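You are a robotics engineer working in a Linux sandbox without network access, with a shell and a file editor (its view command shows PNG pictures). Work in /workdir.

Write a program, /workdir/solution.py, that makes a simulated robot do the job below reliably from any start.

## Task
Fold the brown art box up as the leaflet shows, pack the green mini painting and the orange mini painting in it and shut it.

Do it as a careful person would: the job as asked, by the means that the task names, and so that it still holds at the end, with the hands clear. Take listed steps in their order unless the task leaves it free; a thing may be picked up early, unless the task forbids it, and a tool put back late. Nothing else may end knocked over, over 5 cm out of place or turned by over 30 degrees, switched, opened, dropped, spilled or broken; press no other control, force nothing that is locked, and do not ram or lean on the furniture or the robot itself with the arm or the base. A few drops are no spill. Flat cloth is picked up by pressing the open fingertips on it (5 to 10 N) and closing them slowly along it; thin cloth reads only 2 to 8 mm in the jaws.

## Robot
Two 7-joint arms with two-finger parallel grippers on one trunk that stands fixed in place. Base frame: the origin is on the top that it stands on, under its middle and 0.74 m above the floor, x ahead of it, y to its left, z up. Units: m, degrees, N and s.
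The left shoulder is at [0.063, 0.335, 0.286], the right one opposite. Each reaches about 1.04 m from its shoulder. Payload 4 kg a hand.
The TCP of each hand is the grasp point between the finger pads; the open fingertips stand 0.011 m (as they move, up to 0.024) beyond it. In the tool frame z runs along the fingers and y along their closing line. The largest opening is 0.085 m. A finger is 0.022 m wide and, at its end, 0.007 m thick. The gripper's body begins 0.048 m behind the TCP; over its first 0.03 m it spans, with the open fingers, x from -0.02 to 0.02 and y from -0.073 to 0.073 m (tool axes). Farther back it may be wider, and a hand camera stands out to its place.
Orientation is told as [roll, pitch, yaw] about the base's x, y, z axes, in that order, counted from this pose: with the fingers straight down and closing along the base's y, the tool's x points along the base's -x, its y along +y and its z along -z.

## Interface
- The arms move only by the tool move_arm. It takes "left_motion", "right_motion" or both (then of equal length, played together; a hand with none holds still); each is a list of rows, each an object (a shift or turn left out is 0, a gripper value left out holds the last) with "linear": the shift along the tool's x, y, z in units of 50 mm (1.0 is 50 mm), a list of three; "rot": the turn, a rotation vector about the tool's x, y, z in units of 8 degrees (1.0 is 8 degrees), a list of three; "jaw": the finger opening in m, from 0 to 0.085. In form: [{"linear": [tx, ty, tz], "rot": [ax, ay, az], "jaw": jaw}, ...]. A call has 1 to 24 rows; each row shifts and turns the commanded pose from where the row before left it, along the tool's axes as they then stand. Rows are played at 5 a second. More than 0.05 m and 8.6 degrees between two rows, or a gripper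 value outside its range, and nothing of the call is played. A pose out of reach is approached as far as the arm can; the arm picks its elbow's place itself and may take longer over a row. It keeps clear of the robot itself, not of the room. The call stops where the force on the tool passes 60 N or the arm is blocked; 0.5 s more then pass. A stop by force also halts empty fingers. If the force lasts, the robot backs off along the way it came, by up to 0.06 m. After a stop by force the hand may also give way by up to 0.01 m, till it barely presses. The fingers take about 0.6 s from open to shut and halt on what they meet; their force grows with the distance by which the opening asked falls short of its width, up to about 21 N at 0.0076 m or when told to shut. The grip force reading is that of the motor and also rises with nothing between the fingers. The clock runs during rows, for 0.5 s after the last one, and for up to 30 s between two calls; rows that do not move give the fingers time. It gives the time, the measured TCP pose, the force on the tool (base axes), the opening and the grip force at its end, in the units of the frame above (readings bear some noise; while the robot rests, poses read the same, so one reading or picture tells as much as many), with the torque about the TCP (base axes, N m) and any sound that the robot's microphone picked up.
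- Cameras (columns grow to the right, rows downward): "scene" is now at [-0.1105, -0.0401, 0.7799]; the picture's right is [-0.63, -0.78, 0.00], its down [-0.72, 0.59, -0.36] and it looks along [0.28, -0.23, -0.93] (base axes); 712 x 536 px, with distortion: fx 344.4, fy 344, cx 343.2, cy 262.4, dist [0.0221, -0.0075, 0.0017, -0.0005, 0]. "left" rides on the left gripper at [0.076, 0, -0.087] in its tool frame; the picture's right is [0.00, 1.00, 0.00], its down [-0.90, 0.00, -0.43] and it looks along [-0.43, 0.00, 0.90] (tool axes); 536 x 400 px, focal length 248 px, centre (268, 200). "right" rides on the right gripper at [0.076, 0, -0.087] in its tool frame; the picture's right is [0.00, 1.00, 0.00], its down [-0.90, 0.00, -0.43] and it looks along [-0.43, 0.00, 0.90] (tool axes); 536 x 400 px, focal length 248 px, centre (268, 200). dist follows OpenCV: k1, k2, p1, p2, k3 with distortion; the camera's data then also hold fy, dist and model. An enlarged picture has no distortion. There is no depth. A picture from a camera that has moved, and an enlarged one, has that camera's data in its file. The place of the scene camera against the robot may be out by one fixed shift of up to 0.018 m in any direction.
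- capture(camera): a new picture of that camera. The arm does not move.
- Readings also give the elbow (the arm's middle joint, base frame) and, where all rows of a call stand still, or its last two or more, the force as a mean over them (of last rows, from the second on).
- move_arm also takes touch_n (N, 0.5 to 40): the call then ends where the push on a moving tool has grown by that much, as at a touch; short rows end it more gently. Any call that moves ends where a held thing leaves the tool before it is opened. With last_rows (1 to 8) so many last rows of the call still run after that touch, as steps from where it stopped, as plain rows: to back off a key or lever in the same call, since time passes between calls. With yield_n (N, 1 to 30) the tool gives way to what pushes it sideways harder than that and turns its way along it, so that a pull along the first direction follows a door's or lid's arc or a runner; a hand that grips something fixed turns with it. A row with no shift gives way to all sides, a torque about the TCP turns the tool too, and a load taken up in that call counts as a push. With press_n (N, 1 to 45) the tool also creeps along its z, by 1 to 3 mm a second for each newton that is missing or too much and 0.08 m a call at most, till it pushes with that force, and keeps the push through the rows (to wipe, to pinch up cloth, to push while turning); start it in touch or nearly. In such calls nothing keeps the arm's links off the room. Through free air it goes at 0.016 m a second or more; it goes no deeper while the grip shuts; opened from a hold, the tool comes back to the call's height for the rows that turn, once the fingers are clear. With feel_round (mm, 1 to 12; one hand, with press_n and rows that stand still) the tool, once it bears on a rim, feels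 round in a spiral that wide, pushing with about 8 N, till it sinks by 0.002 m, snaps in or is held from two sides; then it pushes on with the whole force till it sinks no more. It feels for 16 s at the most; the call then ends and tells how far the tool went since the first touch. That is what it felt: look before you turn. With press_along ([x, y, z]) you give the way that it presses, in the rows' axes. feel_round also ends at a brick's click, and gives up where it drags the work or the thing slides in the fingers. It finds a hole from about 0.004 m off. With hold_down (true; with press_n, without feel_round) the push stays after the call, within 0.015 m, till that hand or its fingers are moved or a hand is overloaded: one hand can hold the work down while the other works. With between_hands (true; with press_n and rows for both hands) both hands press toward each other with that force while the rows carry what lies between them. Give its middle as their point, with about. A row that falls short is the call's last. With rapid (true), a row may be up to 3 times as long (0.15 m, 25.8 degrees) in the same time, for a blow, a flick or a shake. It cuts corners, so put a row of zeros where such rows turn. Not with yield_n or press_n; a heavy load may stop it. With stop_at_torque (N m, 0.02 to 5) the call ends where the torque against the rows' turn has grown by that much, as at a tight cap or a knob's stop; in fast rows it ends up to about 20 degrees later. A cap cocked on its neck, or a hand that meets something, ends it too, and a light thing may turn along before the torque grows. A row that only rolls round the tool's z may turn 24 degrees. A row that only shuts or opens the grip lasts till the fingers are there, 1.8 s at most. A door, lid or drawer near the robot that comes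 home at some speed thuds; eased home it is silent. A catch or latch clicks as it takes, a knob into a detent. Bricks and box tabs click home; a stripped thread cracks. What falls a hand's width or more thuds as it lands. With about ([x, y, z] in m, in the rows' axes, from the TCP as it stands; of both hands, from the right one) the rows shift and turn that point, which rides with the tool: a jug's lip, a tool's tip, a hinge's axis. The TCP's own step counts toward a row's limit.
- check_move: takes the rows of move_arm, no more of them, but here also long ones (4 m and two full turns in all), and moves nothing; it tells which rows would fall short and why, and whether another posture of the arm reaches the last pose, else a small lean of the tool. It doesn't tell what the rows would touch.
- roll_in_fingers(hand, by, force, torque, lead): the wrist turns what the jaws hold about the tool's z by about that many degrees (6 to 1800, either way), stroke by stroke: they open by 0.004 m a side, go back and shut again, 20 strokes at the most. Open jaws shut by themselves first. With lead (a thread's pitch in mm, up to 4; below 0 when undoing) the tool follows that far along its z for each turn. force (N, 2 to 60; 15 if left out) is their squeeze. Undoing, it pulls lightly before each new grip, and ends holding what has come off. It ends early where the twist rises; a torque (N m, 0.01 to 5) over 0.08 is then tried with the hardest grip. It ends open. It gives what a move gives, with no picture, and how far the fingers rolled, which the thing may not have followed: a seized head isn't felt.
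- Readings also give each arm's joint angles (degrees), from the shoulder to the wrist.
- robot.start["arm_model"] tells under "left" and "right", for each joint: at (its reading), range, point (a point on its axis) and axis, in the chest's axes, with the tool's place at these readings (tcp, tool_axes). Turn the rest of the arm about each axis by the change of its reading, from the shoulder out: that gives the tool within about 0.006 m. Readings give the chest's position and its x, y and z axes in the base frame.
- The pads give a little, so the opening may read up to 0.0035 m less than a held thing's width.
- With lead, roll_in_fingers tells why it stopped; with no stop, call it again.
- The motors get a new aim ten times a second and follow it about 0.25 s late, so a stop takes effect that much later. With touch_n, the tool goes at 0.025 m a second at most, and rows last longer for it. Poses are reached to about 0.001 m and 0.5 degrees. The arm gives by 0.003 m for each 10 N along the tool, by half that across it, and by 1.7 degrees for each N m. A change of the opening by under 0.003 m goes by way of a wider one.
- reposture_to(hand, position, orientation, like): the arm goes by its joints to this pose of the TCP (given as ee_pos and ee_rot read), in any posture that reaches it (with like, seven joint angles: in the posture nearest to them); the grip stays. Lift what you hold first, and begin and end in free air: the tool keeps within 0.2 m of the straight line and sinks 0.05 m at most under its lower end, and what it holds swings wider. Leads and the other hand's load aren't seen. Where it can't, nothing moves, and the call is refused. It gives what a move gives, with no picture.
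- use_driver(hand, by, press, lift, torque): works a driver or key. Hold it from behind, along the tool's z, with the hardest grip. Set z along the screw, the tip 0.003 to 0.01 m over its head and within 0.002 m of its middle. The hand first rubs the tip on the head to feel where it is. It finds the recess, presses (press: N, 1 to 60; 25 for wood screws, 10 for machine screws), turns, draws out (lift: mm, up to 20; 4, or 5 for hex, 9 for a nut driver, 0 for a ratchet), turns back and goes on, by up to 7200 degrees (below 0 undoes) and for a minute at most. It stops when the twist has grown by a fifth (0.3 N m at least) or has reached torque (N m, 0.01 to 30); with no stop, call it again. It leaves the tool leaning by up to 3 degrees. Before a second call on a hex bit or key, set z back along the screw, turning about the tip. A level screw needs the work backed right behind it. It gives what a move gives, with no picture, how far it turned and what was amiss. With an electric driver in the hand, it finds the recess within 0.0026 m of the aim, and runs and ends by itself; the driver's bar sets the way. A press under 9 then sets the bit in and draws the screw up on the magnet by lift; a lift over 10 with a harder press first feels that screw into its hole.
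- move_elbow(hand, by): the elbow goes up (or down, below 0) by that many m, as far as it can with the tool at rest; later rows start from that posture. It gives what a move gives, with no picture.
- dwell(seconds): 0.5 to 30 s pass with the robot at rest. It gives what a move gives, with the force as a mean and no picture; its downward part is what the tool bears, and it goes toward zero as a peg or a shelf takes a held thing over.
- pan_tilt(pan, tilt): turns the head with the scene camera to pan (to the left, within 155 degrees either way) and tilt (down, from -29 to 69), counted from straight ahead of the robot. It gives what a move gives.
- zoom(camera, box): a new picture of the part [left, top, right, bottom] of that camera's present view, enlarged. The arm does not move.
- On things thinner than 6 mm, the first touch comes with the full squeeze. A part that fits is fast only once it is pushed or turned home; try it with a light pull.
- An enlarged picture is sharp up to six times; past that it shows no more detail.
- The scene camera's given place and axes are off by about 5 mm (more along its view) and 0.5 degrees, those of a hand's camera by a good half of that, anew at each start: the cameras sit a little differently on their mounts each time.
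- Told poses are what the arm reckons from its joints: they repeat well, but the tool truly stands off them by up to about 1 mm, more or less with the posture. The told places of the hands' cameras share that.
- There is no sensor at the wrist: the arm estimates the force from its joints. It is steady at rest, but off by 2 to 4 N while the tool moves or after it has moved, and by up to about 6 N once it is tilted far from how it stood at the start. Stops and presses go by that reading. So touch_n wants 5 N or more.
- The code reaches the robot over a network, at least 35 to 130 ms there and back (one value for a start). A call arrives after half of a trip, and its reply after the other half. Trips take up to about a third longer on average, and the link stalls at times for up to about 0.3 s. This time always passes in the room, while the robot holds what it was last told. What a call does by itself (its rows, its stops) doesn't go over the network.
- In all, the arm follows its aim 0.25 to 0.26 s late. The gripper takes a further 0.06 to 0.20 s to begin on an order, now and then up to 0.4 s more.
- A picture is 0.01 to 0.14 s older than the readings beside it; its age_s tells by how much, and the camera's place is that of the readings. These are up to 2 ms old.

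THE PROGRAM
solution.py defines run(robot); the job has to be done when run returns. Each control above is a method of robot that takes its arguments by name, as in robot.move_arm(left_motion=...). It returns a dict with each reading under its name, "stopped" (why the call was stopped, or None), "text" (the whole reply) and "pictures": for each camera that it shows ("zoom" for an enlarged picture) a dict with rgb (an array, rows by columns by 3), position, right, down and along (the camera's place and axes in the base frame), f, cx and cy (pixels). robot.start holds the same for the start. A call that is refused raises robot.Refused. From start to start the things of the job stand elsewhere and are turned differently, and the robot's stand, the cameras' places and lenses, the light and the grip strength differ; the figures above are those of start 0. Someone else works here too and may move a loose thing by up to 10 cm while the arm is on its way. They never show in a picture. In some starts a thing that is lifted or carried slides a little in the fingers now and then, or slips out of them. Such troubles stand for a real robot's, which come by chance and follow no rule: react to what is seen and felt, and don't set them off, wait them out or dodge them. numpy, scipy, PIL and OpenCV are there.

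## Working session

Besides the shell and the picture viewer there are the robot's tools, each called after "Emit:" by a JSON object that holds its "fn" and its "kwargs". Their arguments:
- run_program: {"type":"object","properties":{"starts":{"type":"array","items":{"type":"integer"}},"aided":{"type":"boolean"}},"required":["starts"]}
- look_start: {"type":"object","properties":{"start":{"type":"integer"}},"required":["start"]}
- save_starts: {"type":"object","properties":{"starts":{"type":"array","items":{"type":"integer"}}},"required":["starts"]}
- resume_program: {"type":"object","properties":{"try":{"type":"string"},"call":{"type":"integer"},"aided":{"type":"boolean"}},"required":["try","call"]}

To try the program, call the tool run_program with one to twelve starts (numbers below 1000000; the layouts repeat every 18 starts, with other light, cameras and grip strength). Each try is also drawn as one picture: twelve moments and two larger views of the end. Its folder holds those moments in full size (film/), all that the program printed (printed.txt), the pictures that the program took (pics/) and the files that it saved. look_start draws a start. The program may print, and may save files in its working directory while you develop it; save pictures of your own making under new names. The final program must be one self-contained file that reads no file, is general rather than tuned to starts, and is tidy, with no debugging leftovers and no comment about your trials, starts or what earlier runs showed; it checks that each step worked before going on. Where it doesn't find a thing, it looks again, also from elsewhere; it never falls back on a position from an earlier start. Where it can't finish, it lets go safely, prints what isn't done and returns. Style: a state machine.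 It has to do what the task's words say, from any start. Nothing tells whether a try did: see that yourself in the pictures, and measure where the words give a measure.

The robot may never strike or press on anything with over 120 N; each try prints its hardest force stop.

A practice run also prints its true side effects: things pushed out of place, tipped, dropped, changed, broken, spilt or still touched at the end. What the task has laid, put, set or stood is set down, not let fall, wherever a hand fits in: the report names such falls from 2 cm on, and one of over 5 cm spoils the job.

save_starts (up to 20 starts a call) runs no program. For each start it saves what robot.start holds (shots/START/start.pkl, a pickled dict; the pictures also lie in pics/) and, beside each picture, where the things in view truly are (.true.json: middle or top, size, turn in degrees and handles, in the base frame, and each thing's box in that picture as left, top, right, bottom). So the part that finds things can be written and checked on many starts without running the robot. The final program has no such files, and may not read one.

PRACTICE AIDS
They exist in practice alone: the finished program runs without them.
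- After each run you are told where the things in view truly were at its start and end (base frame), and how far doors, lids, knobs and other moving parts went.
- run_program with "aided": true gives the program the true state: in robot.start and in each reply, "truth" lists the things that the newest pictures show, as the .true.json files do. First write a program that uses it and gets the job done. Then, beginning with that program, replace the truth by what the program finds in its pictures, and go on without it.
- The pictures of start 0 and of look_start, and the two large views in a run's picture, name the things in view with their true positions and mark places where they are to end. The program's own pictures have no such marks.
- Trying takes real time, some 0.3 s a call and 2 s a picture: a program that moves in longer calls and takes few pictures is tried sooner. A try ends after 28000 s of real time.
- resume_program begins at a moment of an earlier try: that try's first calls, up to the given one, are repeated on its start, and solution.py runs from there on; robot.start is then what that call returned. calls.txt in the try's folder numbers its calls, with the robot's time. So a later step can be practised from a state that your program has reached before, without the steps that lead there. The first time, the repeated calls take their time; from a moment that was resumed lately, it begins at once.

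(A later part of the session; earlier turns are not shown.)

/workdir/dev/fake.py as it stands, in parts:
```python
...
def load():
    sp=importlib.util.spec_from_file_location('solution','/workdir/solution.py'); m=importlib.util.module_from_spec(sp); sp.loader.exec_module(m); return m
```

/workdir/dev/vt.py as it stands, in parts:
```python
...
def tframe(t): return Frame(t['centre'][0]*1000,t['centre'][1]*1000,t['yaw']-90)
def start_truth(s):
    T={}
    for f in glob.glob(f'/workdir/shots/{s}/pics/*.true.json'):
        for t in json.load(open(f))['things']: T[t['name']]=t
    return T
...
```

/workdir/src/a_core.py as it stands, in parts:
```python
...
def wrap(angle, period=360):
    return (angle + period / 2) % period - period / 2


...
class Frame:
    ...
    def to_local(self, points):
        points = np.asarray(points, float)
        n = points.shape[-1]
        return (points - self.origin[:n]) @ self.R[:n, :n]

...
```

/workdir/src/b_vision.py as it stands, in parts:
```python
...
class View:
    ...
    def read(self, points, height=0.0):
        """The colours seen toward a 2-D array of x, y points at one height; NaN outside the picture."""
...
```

```bash
cd /workdir; python3 dev/maps.py 0 1 2 3 4 5 6 7 8 9 10 11; cp /tmp/m.png /tmp/m1.png; python3 dev/maps.py 12 13 14 15 16 17; python3 - <<'E'
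exec(open('/workdir/dev/vt.py').read())
for s in range(18):
    T=start_truth(s)
    b=tframe(T['brown art box'])
    o=f"{s:2d} box {b.x:.0f},{b.y:.0f},{b.yaw:.0f}"
    for n in('green','orange'):
        t=T[n+' mini painting']; f=tframe(t); l=b.to_local([f.x,f.y])
        o+=f" | {n} {f.x:.0f},{f.y:.0f},{wrap(f.yaw,180):.0f} loc {l[0]:.0f},{l[1]:.0f}"
    print(o, [k for k in T if 'art box' not in k and 'painting' not in k])
E
cat dev/chk.py; ls start0 start0/pics
```

```text
 0 box 232,-256,24 | green 256,-433,-22 loc -50,-171 | orange 205,-31,55 loc 67,217 []
 1 box 227,-98,11 | green 326,-299,-12 loc 59,-216 | orange 331,83,-27 loc 137,158 []
 2 box 233,-123,30 | green 259,-344,-37 loc -88,-204 | orange 178,122,5 loc 75,240 []
 3 box 228,-137,-5 | green 314,-329,-29 loc 102,-184 | orange 178,131,53 loc -73,263 []
 4 box 243,-319,-18 | green 38,-551,12 loc -123,-284 | orange 253,-120,22 loc -52,192 ['yellow t-shirt']
 5 box 187,-149,20 | green 210,-361,-87 loc -51,-207 | orange 170,140,-27 loc 83,277 []
 6 box 210,-123,14 | green 310,-312,-23 loc 51,-208 | orange 134,146,-52 loc -9,279 ['yellow t-shirt']
 7 box 237,-118,-6 | green 279,-331,-23 loc 64,-207 | orange 221,133,41 loc -42,248 []
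 8 box 279,-410,-8 | green 151,-579,-20 loc -103,-185 | orange 245,-82,-14 loc -79,320 ['yellow t-shirt']
 9 box 291,-361,-28 | green 150,-565,-82 loc -29,-246 | orange 303,-125,-72 loc -100,214 ['yellow t-shirt', 'box leaflet']
10 box 206,-118,-1 | green 229,-307,87 loc 26,-189 | orange 141,145,81 loc -70,262 []
11 box 245,-114,-40 | green 158,-295,-79 loc 50,-195 | orange 271,168,11 loc -161,233 []
12 box 232,-108,-12 | green 254,-315,28 loc 65,-198 | orange 108,140,4 loc -173,217 []
13 box 200,-142,-18 | green 177,-335,41 loc 38,-191 | orange 204,68,39 loc -61,201 []
14 box 289,-408,-14 | green 168,-586,52 loc -74,-202 | orange 298,-143,-14 loc -55,259 ['yellow t-shirt']
15 box 262,-500,-17 | green 131,-662,88 loc -78,-193 | orange 203,-210,27 loc -141,260 ['yellow t-shirt', 'box leaflet']
16 box 216,-128,-1 | green 173,-334,76 loc -39,-207 | orange 243,104,-69 loc 23,232 []
17 box 194,-121,5 | green 212,-325,21 loc 0,-205 | orange 302,101,-36 loc 127,212 []
"offline reach and clearance checks"
import sys,pickle; sys.path.insert(0,'/workdir/dev')
import numpy as np
from kin import Arm
_d=pickle.load(open('/workdir/shots/10/start.pkl','rb'))
ARM={h:Arm(_d['arm_model'][h],np.array(_d['chest position'])) for h in('left','right')}
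def ext(w): return np.interp(w,[0,20,40,60,85],[24,23.3,21.3,17.8,11])
def boxes(w):
    e=ext(w); a=w/2; B=[]   # x0,x1,y0,y1,h0,h1
    top=np.interp(w,[0,85],[62,73])
    for s in(1,-1):
        L=[(-11,11,a,a+6.5,-e,-e+37),(-11,11,a,a+12.5,-e+6,-e+37)]
        for k in range(5):
            f0,f1=k/5,(k+1)/5; h0=-e+30+(63+e-30)*f0; h1=-e+30+(63+e-30)*f1
            y1=a+22+(top-a-22)*f1
            L.append((-18,18,a*(1-f1),y1,h0,h1))
        for b in L: B.append((b[0],b[1],*sorted((s*b[2],s*b[3])),b[4],b[5]))
    B+=[(-20,20,-top,top,63,80),(-30,30,-50,50,80,100),(-38,38,-28,28,95,150),(-28,28,-38,38,95,150),(-53,-30,-19,19,82,122),(30,100,-21,21,80,118),(38,80,-45,45,130,170),(-42,42,-30,30,150,310),(-30,30,-42,42,150,310)]
    B=np.array(B,float); return np.c_[B[:,:4],-B[:,5],-B[:,4]]/1000
_c={}
def cloud(w):
    w=round(w)
    if w not in _c:
        B=boxes(w); P=[]
        for b in B:
            g=np.meshgrid(*[np.linspace(b[2*i],b[2*i+1],max(2,int((b[2*i+1]-b[2*i])/0.014)+2)) for i in range(3)],indexing='ij')
            m=np.zeros(g[0].shape,bool); m[[0,-1]]=True; m[:,[0,-1]]=True; m[:,:,[0,-1]]=True
            P.append(np.stack([a[m] for a in g],-1))
        _c[w]=(B,np.vstack(P))
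    return _c[w]
def sd(B,P):
    c=(B[:,::2]+B[:,1::2])/2; e=(B[:,1::2]-B[:,::2])/2
    q=np.abs(P[:,None]-c)-e
    return np.linalg.norm(np.maximum(q,0),axis=2)+np.minimum(q.max(2),0)
def gap(a,b):
    out=[]
    for u,v in((a,b),(b,a)):
        B,_=cloud((u[2] or 0)*1000); _,P=cloud((v[2] or 0)*1000)
        out.append(sd(B,(P@v[1].T+v[0]-u[0])@u[1]).min())
    return min(out)*1000
def seg(a,b,c,d):
    t=np.linspace(0,1,15)[:,None]; return np.linalg.norm((a+(b-a)*t)[:,None]-(c+(d-c)*t)[None],axis=2).min()
def solve(h,pose,q0=None):
    A=ARM[h]
    q,e,P=A.ik(pose[0],pose[1],A.at if q0 is None else q0,n=40 if q0 is None else 22)
    return q,e,P
def verify(name,left,right,every=1):
    n=max(len(left),len(right)); W={'left':list(left)+[left[-1]]*(n-len(left)),'right':list(right)+[right[-1]]*(n-len(right))}
    Q={h:[] for h in W}; E={h:0 for h in W}; G=[];F=[]
    for i in sorted(set(list(range(0,n,every))+[n-1])):
        PP={}
        for h in W:
            q,e,P=solve(h,W[h][i],Q[h][-1] if Q[h] else None); Q[h].append(q); E[h]=max(E[h],e); PP[h]=P
        G.append(gap(W['left'][i],W['right'][i]))
        F.append(min(seg(PP['left'][a],PP['left'][b],PP['right'][c],PP['right'][d]) for a,b in((3,5),(5,6)) for c,d in((3,5),(5,6)))*1000-100)
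    s=f'{name:16s} gap {min(G):4.0f}@{int(np.argmin(G))} arms {min(F):4.0f}'
    for h in W:
        q=np.degrees(Q[h]); s+=f" | {h[0]} e{E[h]*1000:.0f} j2 {q[:,1].min():.0f} j4 {q[:,3].min():.0f}..{q[:,3].max():.0f} j6 {q[:,5].min():.0f}..{q[:,5].max():.0f} j7 {q[0,6]:.0f}>{abs(q[:,6]).max():.0f}"
    print(s)
start0:
pics

start0/pics:
000_left.json
000_left.png
000_right.json
000_right.png
000_scene.json
000_scene.png
```

View /tmp/m1.png

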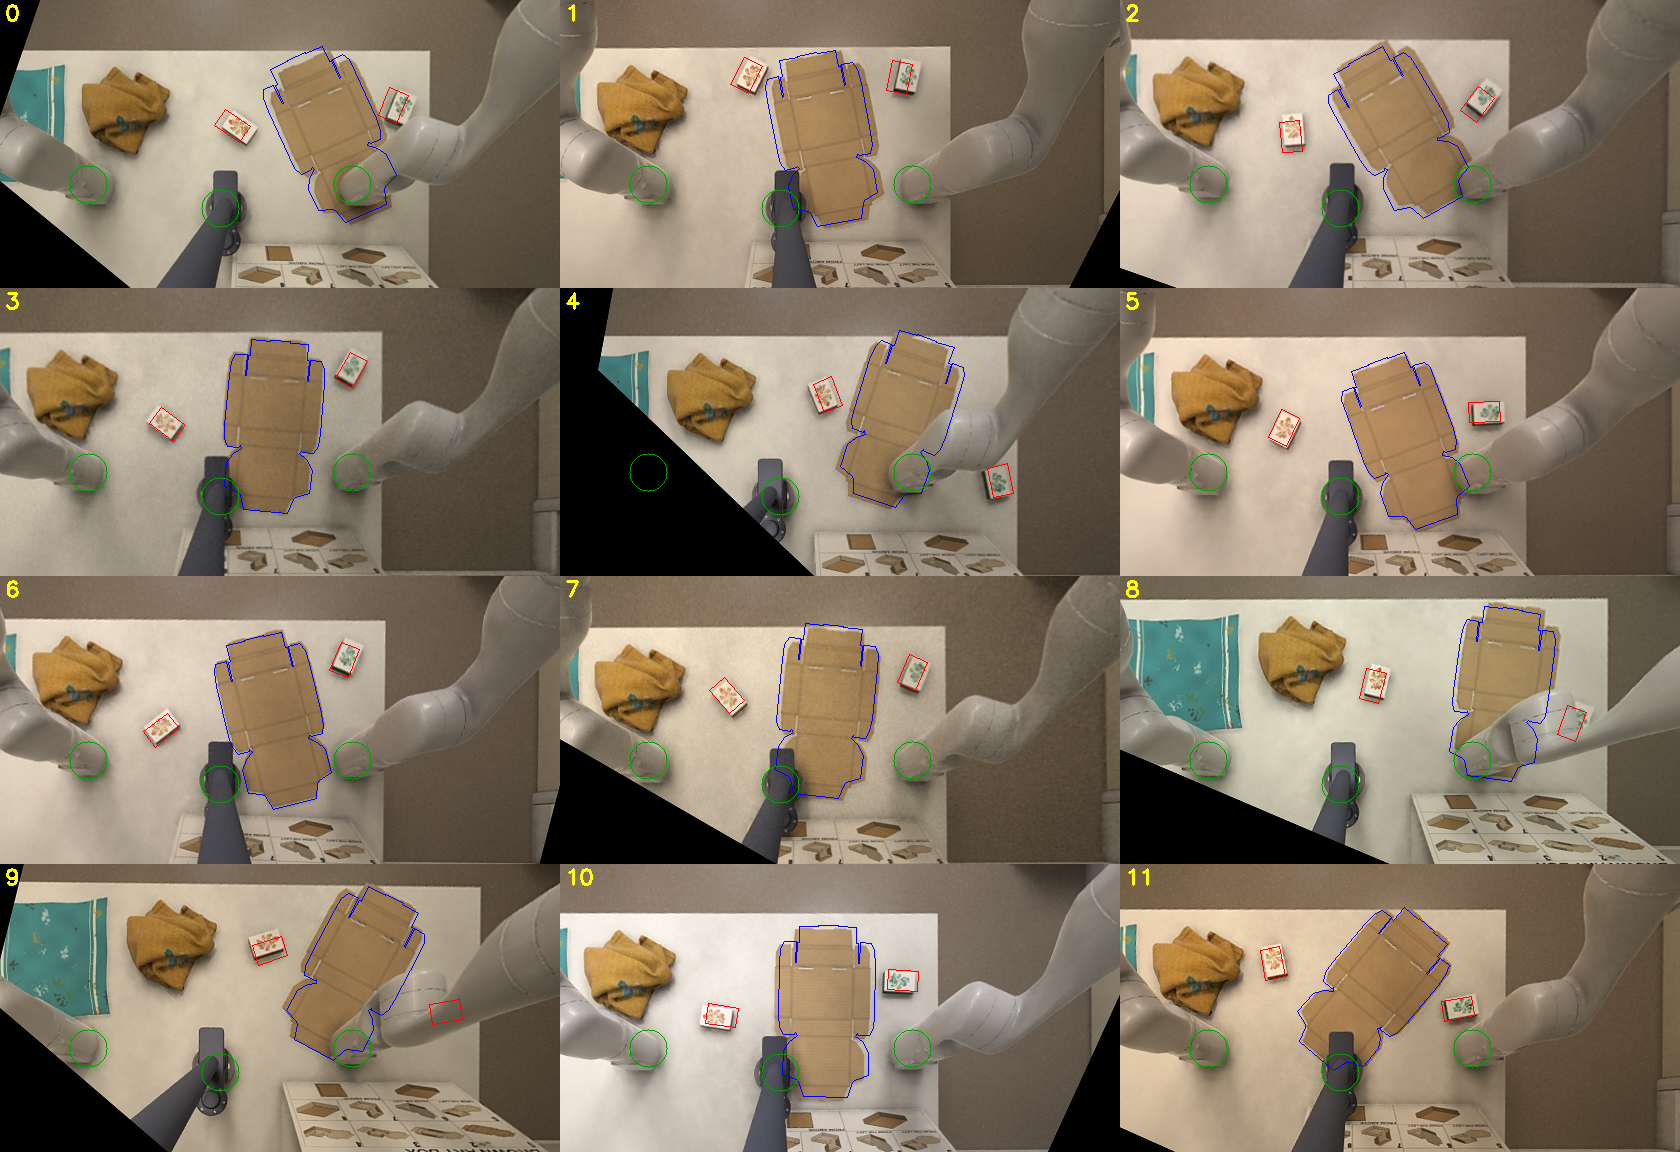

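View /tmp/m.png

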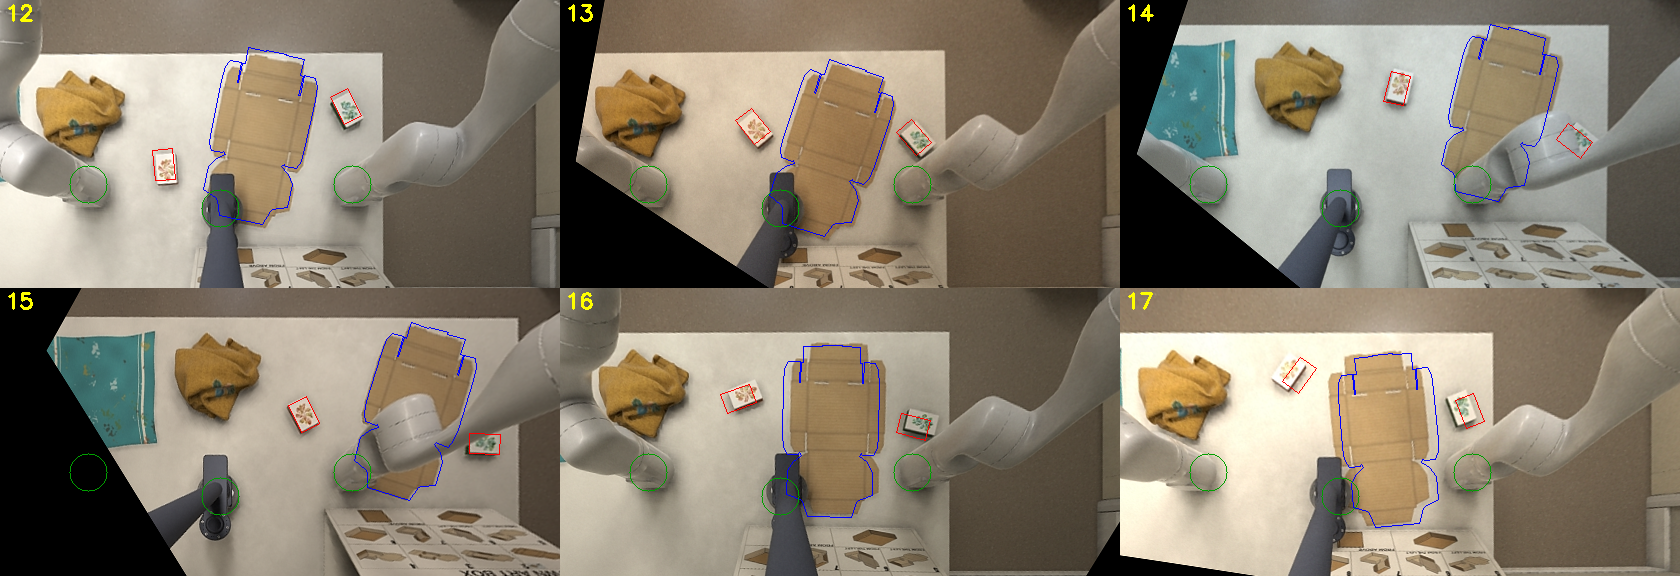

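```bash
cd /workdir; ls runs/002_start15/pics runs/003_start0/pics; ls /tmp/*.png | head -50; cat runs/040_start0/solution.py | sed -n '/^def run/,$p'
```

```text
runs/002_start15/pics:
000_left.json
000_left.png
000_right.json
000_right.png
000_scene.json
000_scene.png
002_scene.json
002_scene.png
003_zoom.json
003_zoom.png
004_zoom.json
004_zoom.png
005_zoom.json
005_zoom.png
006_zoom.json
006_zoom.png
007_zoom.json
007_zoom.png

runs/003_start0/pics:
000_left.json
000_left.png
000_right.json
000_right.png
000_scene.json
000_scene.png
001_zoom.json
001_zoom.png
002_zoom.json
002_zoom.png
003_zoom.json
003_zoom.png
004_zoom.json
004_zoom.png
005_zoom.json
005_zoom.png
/tmp/a.png
/tmp/all.png
/tmp/leaf.png
/tmp/m.png
/tmp/m0.png
/tmp/m1.png
/tmp/m2.png
def run(robot):
    s=Spy(robot); a=Arms(s)
    print({k:(type(v).__name__ if k=='rgb' else v) for k,v in robot.start['pictures']['scene'].items()})
    rest={'left':BASE.tip(400,380,250,attitude(0),85),'right':BASE.tip(420,-560,250,attitude(0),85)}
    a.travel(230,**rest); s.tag='rest'; s.capture(camera='scene')
    B=s.frame('brown art box'); F=Frame(max(B.x,290),B.y,0)
    for az in(-90,90):
        a.travel(230,right=F.tip(0,0,220,attitude(az),85)); s.tag='blank'; s.capture(camera='right'); print(az,s.angles(),a.lag('right'),a.readings['right_joint angles'])
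    a.travel(230,right=rest['right'])
    for name in('green','orange'):
        P=s.frame(name+' mini painting'); done=False
        for lean in(0,15,-15,28,-28):
          for h in('right','left'):
            for cam in(0,180):
                g=lambda z:P.tip(0,0,z,attitude(cam,lean,0),85)
                if not done and a.can_reach(h,g(5)):
                    if h=='right' and name=='green': print(s.check_move(right_motion=a.rows(a.aim[h],[g(200)]))['text'])
                    a.travel(150,**{h:g(100)}); s.tag=name; s.capture(camera=h); done=True
                    print(name,h,cam,lean,P,'->',s.frame(name+' mini painting'),a.readings[h+'_joint angles'])
                    a.travel(200,**{h:rest[h]})
        if not done: print(name,'unreachable',P)
    print(s.t)
```

View /tmp/leaf.png

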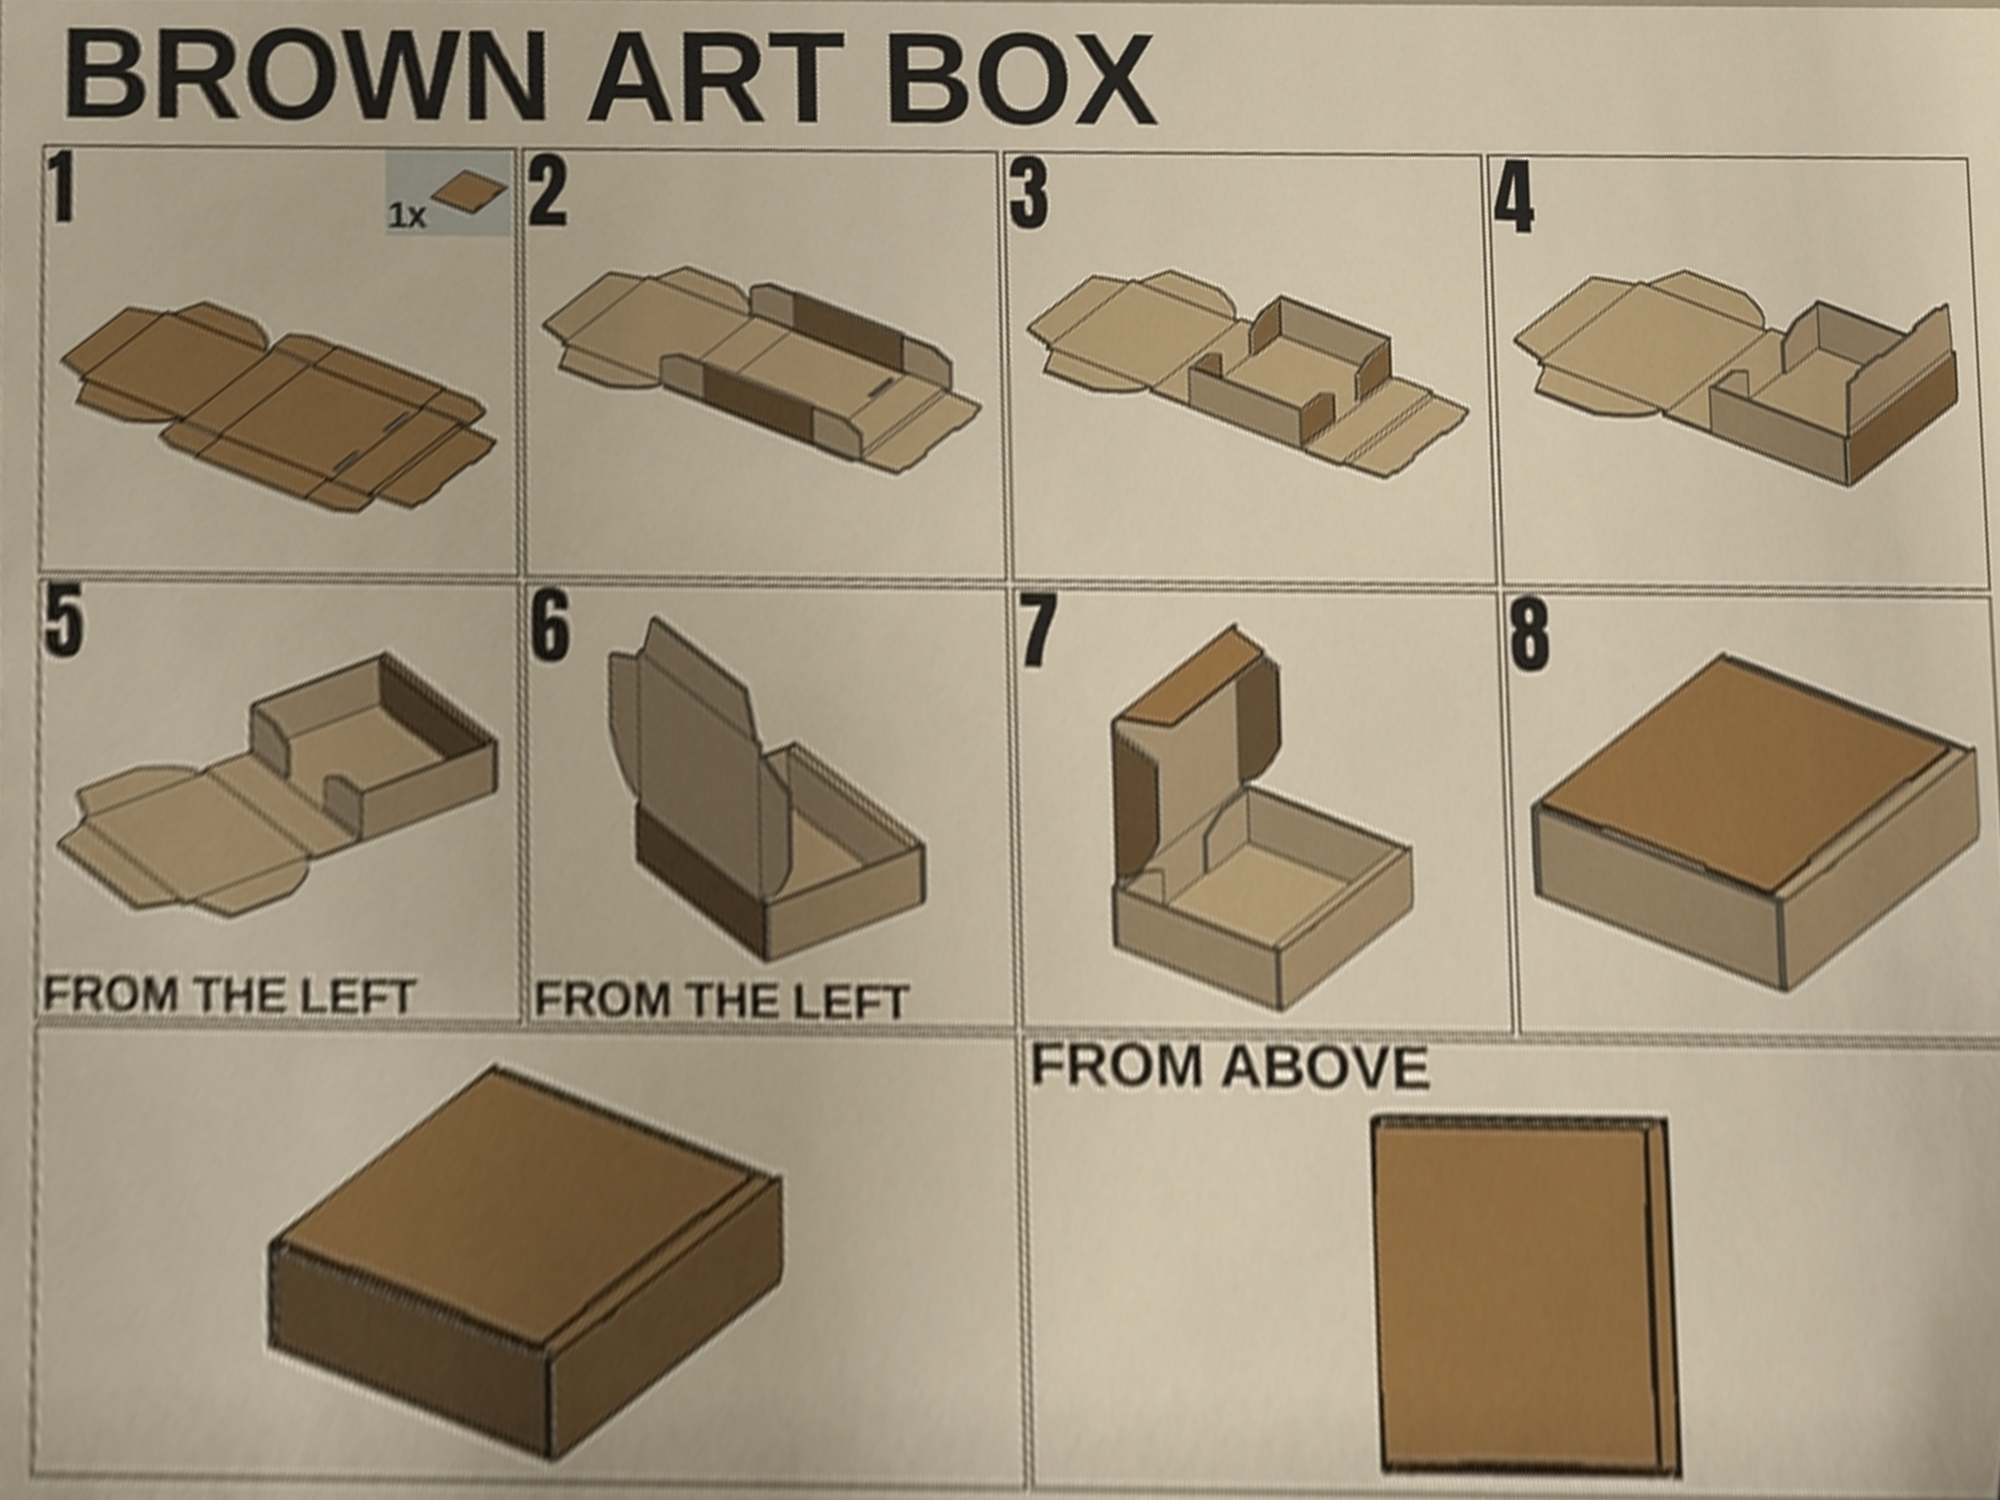

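```bash
cd /workdir; for r in 032 033 038; do echo "=== $r"; sed -n '/^def run/,$p' runs/${r}_start10/solution.py;  cut -c1-230 runs/${r}_start10/printed.txt | head -24; done; nproc; cat runs/037_start10/calls.txt | tail -3; cat runs/024_start10/calls.txt | tail -1
```

```text
=== 032
def run(robot):
    g=Rig(robot); B=Frame([0.359,-0.100],0); L=34.7
    F=Frame(B.p(-175,72.3,0),B.yaw+90); hp=presser(B,-160,-35,-45,25,-35)
    lead=lambda x,z,lean=0: at(F,(x,0,z),F.ori(0,lean,0),0,(-11,0))
    g.move(right=[hp(z=70),hp()],left=[lead(L+8,70),lead(L+8,8)])
    g.go('right',hp(n=30),step=0.004)
    def sh(t):
        p,R=g.meas('left'); q=F.inv(p+R@np.array([-0.011,0,0.024])); g.cap('left')
        print(t,np.round(q,1),g.r['left_wrist_force'],g.truth['right lid wing']['now'])
    g.go('left',lead(L+8,-0.5),step=0.005); sh('down')
    g.go('left',lead(L-6,-0.5),step=0.005); sh('push')
    for a in(2,4,6,8,10,15,20,30,40,50,60):
        g.go('left',lead((L-6)*cs(a)[0],(L-6)*cs(a)[1]-0.5)); sh(a)
down [43.1  0.  -0.1] [-2.0, 0.8, 4.9] 0.0
push [33.2 -0.2 -0. ] [-1.1, 6.7, 7.0] -0.0
2 [33.2 -0.2  0. ] [-0.6, 7.6, 4.8] 0.0
4 [33.2 -0.1  0. ] [-0.1, 7.0, 2.2] 0.1
6 [33.4 -0.1  0.6] [-0.3, 6.7, 0.8] 1.0
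8 [33.3  0.1  1. ] [-0.2, 6.3, 0.5] 1.8
10 [33.1  0.2  2.2] [-1.4, 6.0, -0.7] 3.7
15 [32.7 -0.   4.1] [-2.0, 5.1, -1.9] 6.8
20 [32.5  0.   6. ] [-1.1, 6.7, -1.9] 9.8
30 [31.3  0.8 10. ] [0.1, 9.0, -1.2] 14.2
40 [22.5 -0.3 16.9] [-1.7, 1.2, -0.5] 0.0
50 [19.1  0.  20.8] [-2.4, 0.4, 1.2] 0.0
60 [14.7 -0.4 24. ] [-2.6, 1.3, -0.2] 0.0
=== 033
def run(robot):
    g=Rig(robot); B=Frame([0.359,-0.100],0)
    g.go('left',*[at(B,(-230,60,90),B.ori(a)) for a in(0,-90,-175)])
    fold2(g,B,'left',(-232,0),180,36,('right',presser(B,-140,0,0,22,0)),over=160,name='lid flap')
    g.go('right',lift(g,'right',0.09),at(B,(-100,-90,90),B.ori(-45,25,-35)))
    g.go('left',*[at(B,(-200,100,90),B.ori(a)) for a in(-90,0,80)])
    fold2(g,B,'left',(-175,72.3),90,34.7,('right',presser(B,-160,-35,-45,25,-35)),over=153,name='right lid wing')
    g.go('right',lift(g,'right',0.09))
    fold2(g,B,'right',(-168,-72.3),-90,34.7,('left',presser(B,-175,36,80,17,80)),tilt=-22,over=155,name='left lid wing',comp=9)
    g.go('left',lift(g,'left',0.09)); look(g,'left')
    raise_back(g,B)
push [33.8 -0.6 -0. ] [16.9 -1.4  4.8] -0.0 holder [-1.2 -1.3 12.3] [ 2.   2.5 36.2]
15 [32.1 -0.9  6.7] [17.1 -1.4 -1.2] 10.9 holder [-2.  -1.4 12.3] [ 1.1  2.9 35.9]
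30 [29.9 -0.8 14.4] [16.9 -1.4  1.3] 24.3 holder [-2.  -1.4 12.3] [ 1.   3.1 35.7]
45 [25.3 -1.  22.6] [18.1 -3.1  6.8] 40.0 holder [-2.1 -1.4 12.3] [ 1.   2.9 35.8]
55 [20.5 -1.1 27.4] [17.3 -4.7 12.3] 51.4 holder [-2.1 -1.4 12.3] [ 1.   2.9 35.8]
off [41.7 -0.7  1.8] [ 0.8 -0.9  0.2] 21.9 holder [-2.1 -1.4 12.3] [ 1.1  2.7 35.9]
65 [18.5 -0.9 21.9] [ 8.3 -3.2  3.5] 56.4 holder [-2.1 -1.4 12.3] [ 0.9  2.7 35.9]
over [-28.1  -0.4  10.2] [2.1 1.5 5.2] 164.9 holder [-2.1 -1.5 12.3] [ 1.   2.6 36. ]
rest [25.8 -0.2 69.8] [ 0.3 -1.9  0.4] 96.7 holder [-2.1 -1.5 12.3] [ 1.2  2.3 35.8]
push [33.8  0.1  0. ] [16.9 -0.7 11.2] -0.0 holder [ 0.9  1.6 11.8] [ 1.2  1.1 37.6]
15 [32.5  1.1  4.1] [14.9  0.8  0.6] 7.0 holder [-0.1  1.7 11.7] [-1.1  0.8 37.2]
30 [30.1  1.6 11.9] [16.5  2.2  1.9] 20.0 holder [-0.6  1.8 11.7] [-2.4  0.4 36.8]
45 [27.1  1.5 18.1] [18.7  2.1  5.6] 31.2 holder [-1.1  1.6 11.8] [-3.   0.4 36.8]
55 [23.9  1.6 22.4] [22.   1.9 11.9] 40.4 holder [-1.1  1.6 11.7] [-3.1  0.3 36.7]
off [41.4 -0.2  2.9] [1.7 1.7 2.3] 15.5 holder [-1.1  1.6 11.8] [-3.   0.5 36.6]
65 [22.1 -0.4 20.5] [13.7 -0.1  6.4] 45.3 holder [-1.1  1.6 11.7] [-3.2  0.3 36.7]
over [-24.3  -0.1  13. ] [3.2 0.9 3. ] 154.4 holder [-1.2  1.6 11.8] [-3.4  0.5 36.6]
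rest [24.1 -0.7 70.1] [0.6 1.6 2.8] 90.2 holder [-1.1  1.6 11.8] [-3.5  0.5 36.7]
push [34.6 -3.9  2.6] [28.   2.1  2.5] 0.2 holder [-2.5  0.1 12.5] [-11.8  -2.2  33.4]
15 [32.6 -4.  11.3] [26.9  2.1  3. ] 15.3 holder [-2.6  0.2 12.5] [-12.   -1.9  33.3]
30 [27.6 -4.  21.4] [21.9  1.3  9.4] 33.8 holder [-2.7  0.2 12.4] [-12.3  -1.8  33.2]
45 [22.3 -4.1 27.5] [16.6 -1.3 12.9] 47.3 holder [-2.7  0.2 12.4] [-12.4  -1.9  33.4]
55 [17.2 -4.1 31.1] [13.8 -1.1 14. ] 57.9 holder [-2.7  0.2 12.4] [-12.   -1.9  33.3]
off [40.  -0.9  5.9] [0.7 0.2 2.2] 25.5 holder [-2.6  0.2 12.5] [-11.9  -2.   33.3]
=== 038
def run(robot):
    g=Rig(robot); B=Frame([0.310,-0.101],0)
    R=B.ori(0,35,0); top=lambda dz: at(B,(72.1,0,43.3+dz),R)
    g.go('right',at(B,(90,0,100),B.ori(-45,15,0)),top(35))
    g.move(right=[top(4)],left=[at(B,(-205,0,180),B.ori(180)),at(B,(-205,0,95),B.ori(180))])
    g.go('right',top(-7),step=0.003); g.show('hold')
    g.go('left',*[edgep(B,a) for a in range(45,96,5)]); g.show('95'); look(g,'left')
    g.go('left',*[lidp(B,p,r) for p,r in((80,98),(75,90),(70,80),(65,70),(60,60),(55,52),(50,45),(45,40),(40,35))]); g.show('40'); look(g,'right')
    g.go('right',top(10),tuck(B,95,60),step=0.01); g.show('free'); look(g,'right')
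    g.go('left',lidp(B,34,32),lidp(B,28,30)); g.show('28'); look(g,'right')
    g.go('right',tuck(B,84,72),tuck(B,70,72),step=0.005); g.show('t70'); look(g,'right')
    g.move(right=[tuck(B,58,60)],left=[lidp(B,24,30)],step=0.004); g.show('t58'); look(g,'right')
    g.move(right=[tuck(B,52,49)],left=[lidp(B,20,30)],step=0.004); g.show('t52'); look(g,'right')
    g.go('left',lidp(B,10,30),step=0.002); g.show('10'); look(g,'right')
    g.go('right',tuck(B,75,52),tuck(B,95,80),tuck(B,140,90),step=0.01); g.show('away'); look(g,'right')
    g.go('left',lidp(B,0,30),lidp(B,0,30,2),step=0.002); g.show('0'); look(g,'right')
    g.go('left',lidp(B,0,100,2),step=0.01); g.show('front'); look(g,'right'); wait(g,5)
    g.go('left',lidp(B,0,100,-40),step=0.01); look(g,'right'); wait(g,20); look(g,'right')
hold | l e=[-0.5  0.7 -0.3] da=0.3 F=[-1.4, 1.5, 1.3] w=0.0 | r e=[1.2 0.9 4.4] da=0.4 F=[0.7, -2.3, 13.2] w=0.0
95 | l e=[-0.4  0.3 -0.6] da=0.4 F=[-1.7, 0.4, 0.8] w=0.0 | r e=[1.4 1.  4.3] da=0.3 F=[0.9, -1.7, 12.7] w=0.0
 ANG bw=89.6 fw=89.4 iw=95.8 lfe=89.5 llw=90.4 ls=88.7 l=8.8 lf=58.2 rbe=90.8 rlw=90.0 rs=88.7 wt=83.1 ([0.31, -0.101, 0.002], 90.0, 0)
40 | l e=[-0.1 -0.6  0.7] da=0.3 F=[-2.4, 2.0, 5.9] w=0.0 | r e=[1.6 1.1 4.1] da=0.3 F=[1.2, -1.6, 12.3] w=0.0
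 ANG bw=90.6 fw=89.4 iw=95.8 lbe=90.1 llw=90.4 ls=88.7 l=48.5 lf=57.7 rbe=90.8 rlw=90.0 rs=88.7 wt=83.1 ([0.31, -0.101, 0.002], 90.0, 0)
free | l e=[-0.3 -0.6  0.3] da=0.3 F=[-2.8, 1.4, 5.5] w=0.0 | r e=[-0.9  0.3  0. ] da=0.2 F=[-2.1, -0.2, 1.0] w=0.0
 ANG bw=90.6 fw=89.4 iw=95.8 lbe=90.1 llw=90.4 ls=88.7 l=48.7 lf=57.7 rbe=90.7 rlw=90.0 rs=88.7 wt=83.1 ([0.31, -0.101, 0.002], 90.0, 0)
28 | l e=[0.4 0.1 1.2] da=0.4 F=[-1.4, 1.6, 7.8] w=0.0 | r e=[-0.7  0.5 -0.1] da=0.2 F=[-2.0, -0.6, 0.6] w=0.0
 ANG bw=90.6 fw=89.3 iw=95.8 lbe=90.1 llw=90.4 ls=88.7 l=59.5 lf=57.7 rbe=90.7 rlw=90.0 rs=88.7 wt=83.1 ([0.31, -0.101, 0.002], 90.0, 0)
t70 | l e=[0.3 0.1 1. ] da=0.4 F=[-1.5, 1.9, 6.9] w=0.0 | r e=[-0.1  0.3  0.2] da=0.1 F=[0.4, -0.3, -1.0] w=0.0
 ANG bw=90.6 fw=89.3 iw=95.8 lbe=90.1 llw=90.4 ls=88.7 l=59.8 lf=57.7 rbe=90.7 rlw=90.0 rs=88.7 wt=83.1 ([0.31, -0.101, 0.002], 90.0, 0)
t58 | l e=[-1.2 -0.2  2.3] da=0.3 F=[-3.0, 2.3, 9.7] w=0.0 | r e=[0.1 0.4 0.1] da=0.2 F=[3.4, -1.1, 2.6] w=0.0
 ANG bw=90.0 fw=89.3 iw=95.8 lbe=89.6 llw=90.4 ls=88.7 l=60.6 lf=84.9 rbe=90.7 rlw=90.0 rs=88.7 wt=83.1 ([0.31, -0.101, 0.002], 90.0, 0)
t52 | l e=[-0.8 -0.2  2.7] da=0.3 F=[-2.8, 3.4, 10.9] w=0.0 | r e=[0.7 0.4 0.3] da=0.1 F=[3.2, 0.1, 2.6] w=0.0
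 ANG bw=90.6 fw=89.3 iw=95.8 lbe=90.1 llw=90.4 ls=88.7 l=63.3 lf=98.5 rbe=90.7 rlw=90.0 rs=88.7 wt=83.1 ([0.31, -0.101, 0.001], 90.0, 0)
10 | l e=[-1.6 -0.5  5.4] da=0.5 F=[-4.7, 2.4, 14.3] w=0.0 | r e=[ 0.5  0.5 -0.1] da=0.1 F=[2.8, 0.3, 2.2] w=0.0
 ANG bw=90.6 fw=89.3 iw=95.8 lbe=90.1 llw=90.4 ls=88.7 l=68.0 lf=105.0 rbe=90.7 rlw=90.0 rs=88.7 wt=83.1 ([0.31, -0.101, 0.001], 90.0, 0)
away | l e=[ 0.2 -0.1  0.3] da=0.5 F=[-1.0, 0.0, 4.2] w=0.0 | r e=[-0.3  0.  -0.7] da=0.3 F=[0.0, -0.8, 1.5] w=0.0
 ANG bw=90.6 fw=89.3 iw=95.8 lbe=90.1 llw=90.4 ls=88.7 l=78.5 lf=59.1 rbe=90.7 rlw=90.0 rs=88.7 wt=83.1 ([0.31, -0.101, 0.002], 90.0, 0)
0 | l e=[ 0.1 -0.2  3.9] da=0.4 F=[-1.1, 2.8, 11.3] w=0.0 | r e=[-0.3  0.2 -0.1] da=0.2 F=[0.2, -1.1, 1.1] w=0.0
 ANG bw=90.6 fw=89.3 iw=95.8 lbe=90.1 llw=90.4 ls=88.7 l=84.4 lf=41.3 rbe=90.7 rlw=90.0 rs=88.7 wt=83.1 ([0.31, -0.101, 0.001], 90.0, 0)
front | l e=[-2.1 -1.3  4.1] da=0.5 F=[-5.7, 0.7, 10.7] w=0.0 | r e=[-0.3  0.2 -0.1] da=0.2 F=[0.3, -1.0, 1.2] w=0.0
 ANG bw=90.7 fw=89.4 iw=95.8 lbe=90.2 llw=90.4 ls=88.7 l=84.7 lf=39.1 rbe=90.8 rlw=90.0 rs=88.7 wt=83.1 ([0.378, -0.102, 0.001], 90.0, 0)
 ANG bw=83.4 fw=89.4 iw=95.8 lbe=89.0 llw=90.3 ls=88.8 l=69.7 lf=51.6 rbe=88.9 rlw=90.0 rs=88.7 wt=83.1 ([0.386, -0.1, 0.002], 90.0, 1)
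2
216 364.4 s move_arm
217 365.3 s move_arm
218 365.4 s capture
82 159.9 s capture
```

```bash
cd /workdir; ls src; grep -l "pack(g,B,'" runs/*/solution.py; for r in 034 035 036; do echo "=== $r"; sed -n '/^def run/,$p' runs/${r}_start10/solution.py | head -12;  grep -E "^(grip|over|down|open) " runs/${r}_start10/printed.txt | cut -c1-200 | head -10; done
```

```text
a_core.py
b_vision.py
dbg.py
runs/034_start10/solution.py
=== 034
def run(robot):
    g=Rig(robot); B=Frame([0.360,-0.100],0); resume_held(g,'right',0.0075)
    g.go('left',at(B,(-250,20,110),B.ori(90)),at(B,(-250,20,25),B.ori(90)))
    g.go('left',*[edge_pose(B,a,25) for a in range(17,61,5)]); g.show('60'); look(g,'left')
    g.go('left',*[edge_pose(B,a,25) for a in range(65,96,5)]); g.show('95'); look(g,'left')
    g.go('left',*[push_pose(B,90,a,100) for a in range(10,41,5)]); g.show('b40'); wait(g,4); look(g,'left')
    g.go('left',push_pose(B,90,20,100),push_pose(B,90,0,100),edge_pose(B,75,25),edge_pose(B,65,25),edge_pose(B,65,-40)); look(g,'left','rest')
    g.go('left',at(B,(-100,200,200),B.ori(0)),at(B,(-100,200,200),B.ori(-90)))
    unhold(g,'right',0.11)
    B=tframe(g); B2=Frame([0.31,-0.10],0); shift_box(g,B,B2); look(g,'right'); B=tframe(g)
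    g.go('right',at(B,(50,-100,120),B.ori(-90)),at(B,(0,-500,150),B.ori(-90)))
    g.go('left',at(B,(60,100,200),B.ori(-90)),at(B,(60,-150,120),B.ori(-90)))
grip | r e=[0.6 0.1 0. ] da=0.2 F=[-0.1, -0.1, 0.5] w=0.0096
grip | l e=[ 0.2  0.2 -0.2] da=0.4 F=[-2.0, 1.2, 3.6] w=0.0508
over | l e=[-0.1  0.   0. ] da=0.3 F=[-0.5, 1.1, 0.7] w=0.0508
down | l e=[ 0.1 -0.5  0.1] da=0.4 F=[-1.6, -0.5, 2.7] w=0.0508
open | l e=[-0.2  0.2 -0.2] da=0.4 F=[-0.7, 0.5, 1.3] w=0.0563
grip | l e=[0.1 0.5 1.5] da=0.4 F=[-1.3, 1.5, 1.1] w=0.0508
over | l e=[ 0.7 -0.5 -0.6] da=0.6 F=[-0.8, 1.2, 0.2] w=0.0508
down | l e=[ 0.6  0.2 12.3] da=0.2 F=[-5.0, 7.5, 25.8] w=0.0508
open | l e=[ 0.7  0.2 12.1] da=0.3 F=[-1.8, 1.1, 0.3] w=0.0568
=== 035
def run(robot):
    g=Rig(robot); B=Frame([0.360,-0.100],0); resume_held(g,'right',0.0075)
    g.go('left',at(B,(-250,20,110),B.ori(90)),at(B,(-250,20,25),B.ori(90)))
    hp=presser(B,8,-10,-45,36,-45)
    g.go('right',holder(B,-1,z=12)); g.go('right',hp()); g.go('right',hp(n=28),step=0.004)
    g.go('left',*[edge_pose(B,a,25) for a in range(17,61,5)]); g.show('60'); look(g,'left')
    g.go('left',*[edge_pose(B,a,25) for a in range(65,101,5)]); g.show('100'); wait(g,4); look(g,'left')
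    g.go('left',edge_pose(B,85,25),edge_pose(B,70,25),edge_pose(B,50,25),edge_pose(B,50,-40)); look(g,'left','rest')
    g.go('left',at(B,(-170,60,180),B.ori(90)))
    unhold(g,'right',0.11)
    B=tframe(g); B2=Frame([0.31,-0.10],0); shift_box(g,B,B2); look(g,'right'); B=tframe(g)
    R=B.ori(-90,30,0); top=lambda z: at(B,(65,0,z),R,0,(0,0))
grip | r e=[-0.3  1.2 -0.2] da=0.3 F=[-0.8, -0.9, 0.0] w=0.0096
=== 036
def run(robot):
    g=Rig(robot); B=Frame([0.310,-0.100],0)
    R=B.ori(0,35,0); top=lambda dz: at(B,(72.1,0,43.3+dz),R)
    g.move(right=[top(35),top(4)],left=[at(B,(-205,0,180),B.ori(90)),at(B,(-205,0,95),B.ori(90))]); look(g,'right')
    g.go('right',top(-7),step=0.003); g.show('hold'); look(g,'right')
    g.go('left',*[edge_pose(B,a,30,0) for a in range(45,96,5)]); g.show('95'); look(g,'left')
    for A in((10,15,20,25,30,35,40),(45,50,55),(60,65),(70,75),(80,85),(88,90)):
        g.go('left',*[push_pose(B,90,a,78,0,0) for a in A]); g.show(A[-1]); look(g,'left')
    g.go('left',push_pose(B,90,90,78,5,0),step=0.003); g.show('press'); look(g,'left'); wait(g,5)
    g.go('left',push_pose(B,90,90,65,-50,0),step=0.01); look(g,'left'); wait(g,15); look(g,'left')
```

```bash
cd /workdir; sed -n '/^def run/,$p' runs/034_start10/solution.py | tail -n +12 | cut -c1-200; python3 - <<'E'
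exec(open('/workdir/dev/vt.py').read())
T=start_truth(10)
for k in('green mini painting','brown art box'): print(T[k])
E
python3 - <<'E'
import pickle
d=pickle.load(open('/workdir/shots/10/start.pkl','rb'))
print(d['arm_model']['right']['range'], d['arm_model']['right']['point'])
E
```

```text
    g.go('left',at(B,(60,100,200),B.ori(-90)),at(B,(60,-150,120),B.ori(-90)))
    pack(g,B,'left',[0.229,-0.307],-93,-36)
    g.go('left',at(B,(0,200,120),B.ori(-45,20,-45)))
    pack(g,B,'left',[0.141,0.145],-99,30,20)
{'name': 'green mini painting', 'centre': [0.229, -0.307, 0.008], 'size': [0.051, 0.076, 0.016], 'yaw': 177.0, 'tilt': 0, 'foot_top_z': [0.0, 0.016], 'box': [0, 0, 50, 37]}
{'name': 'brown art box', 'centre': [0.206, -0.118, 0.002], 'size': [0.153, 0.133, 0.003], 'yaw': 89.0, 'tilt': 0, 'foot_top_z': [0.0, 0.003], 'box': [109, 0, 256, 54]}
[[-175.0, 175.0], [-126.0, 126.0], [-175.0, 175.0], [2.0, 145.0], [-175.0, 175.0], [-117.0, 117.0], [-175.0, 175.0]] [[0.06, -0.33, -0.1283], [0.0578, -0.3349, 0.0], [0.1268, -0.3733, 0.1951], [0.203, -0.4016, 0.3893], [0.3468, -0.549, 0.3563], [0.4176, -0.626, 0.34], [0.4177, -0.626, 0.1725]]
```

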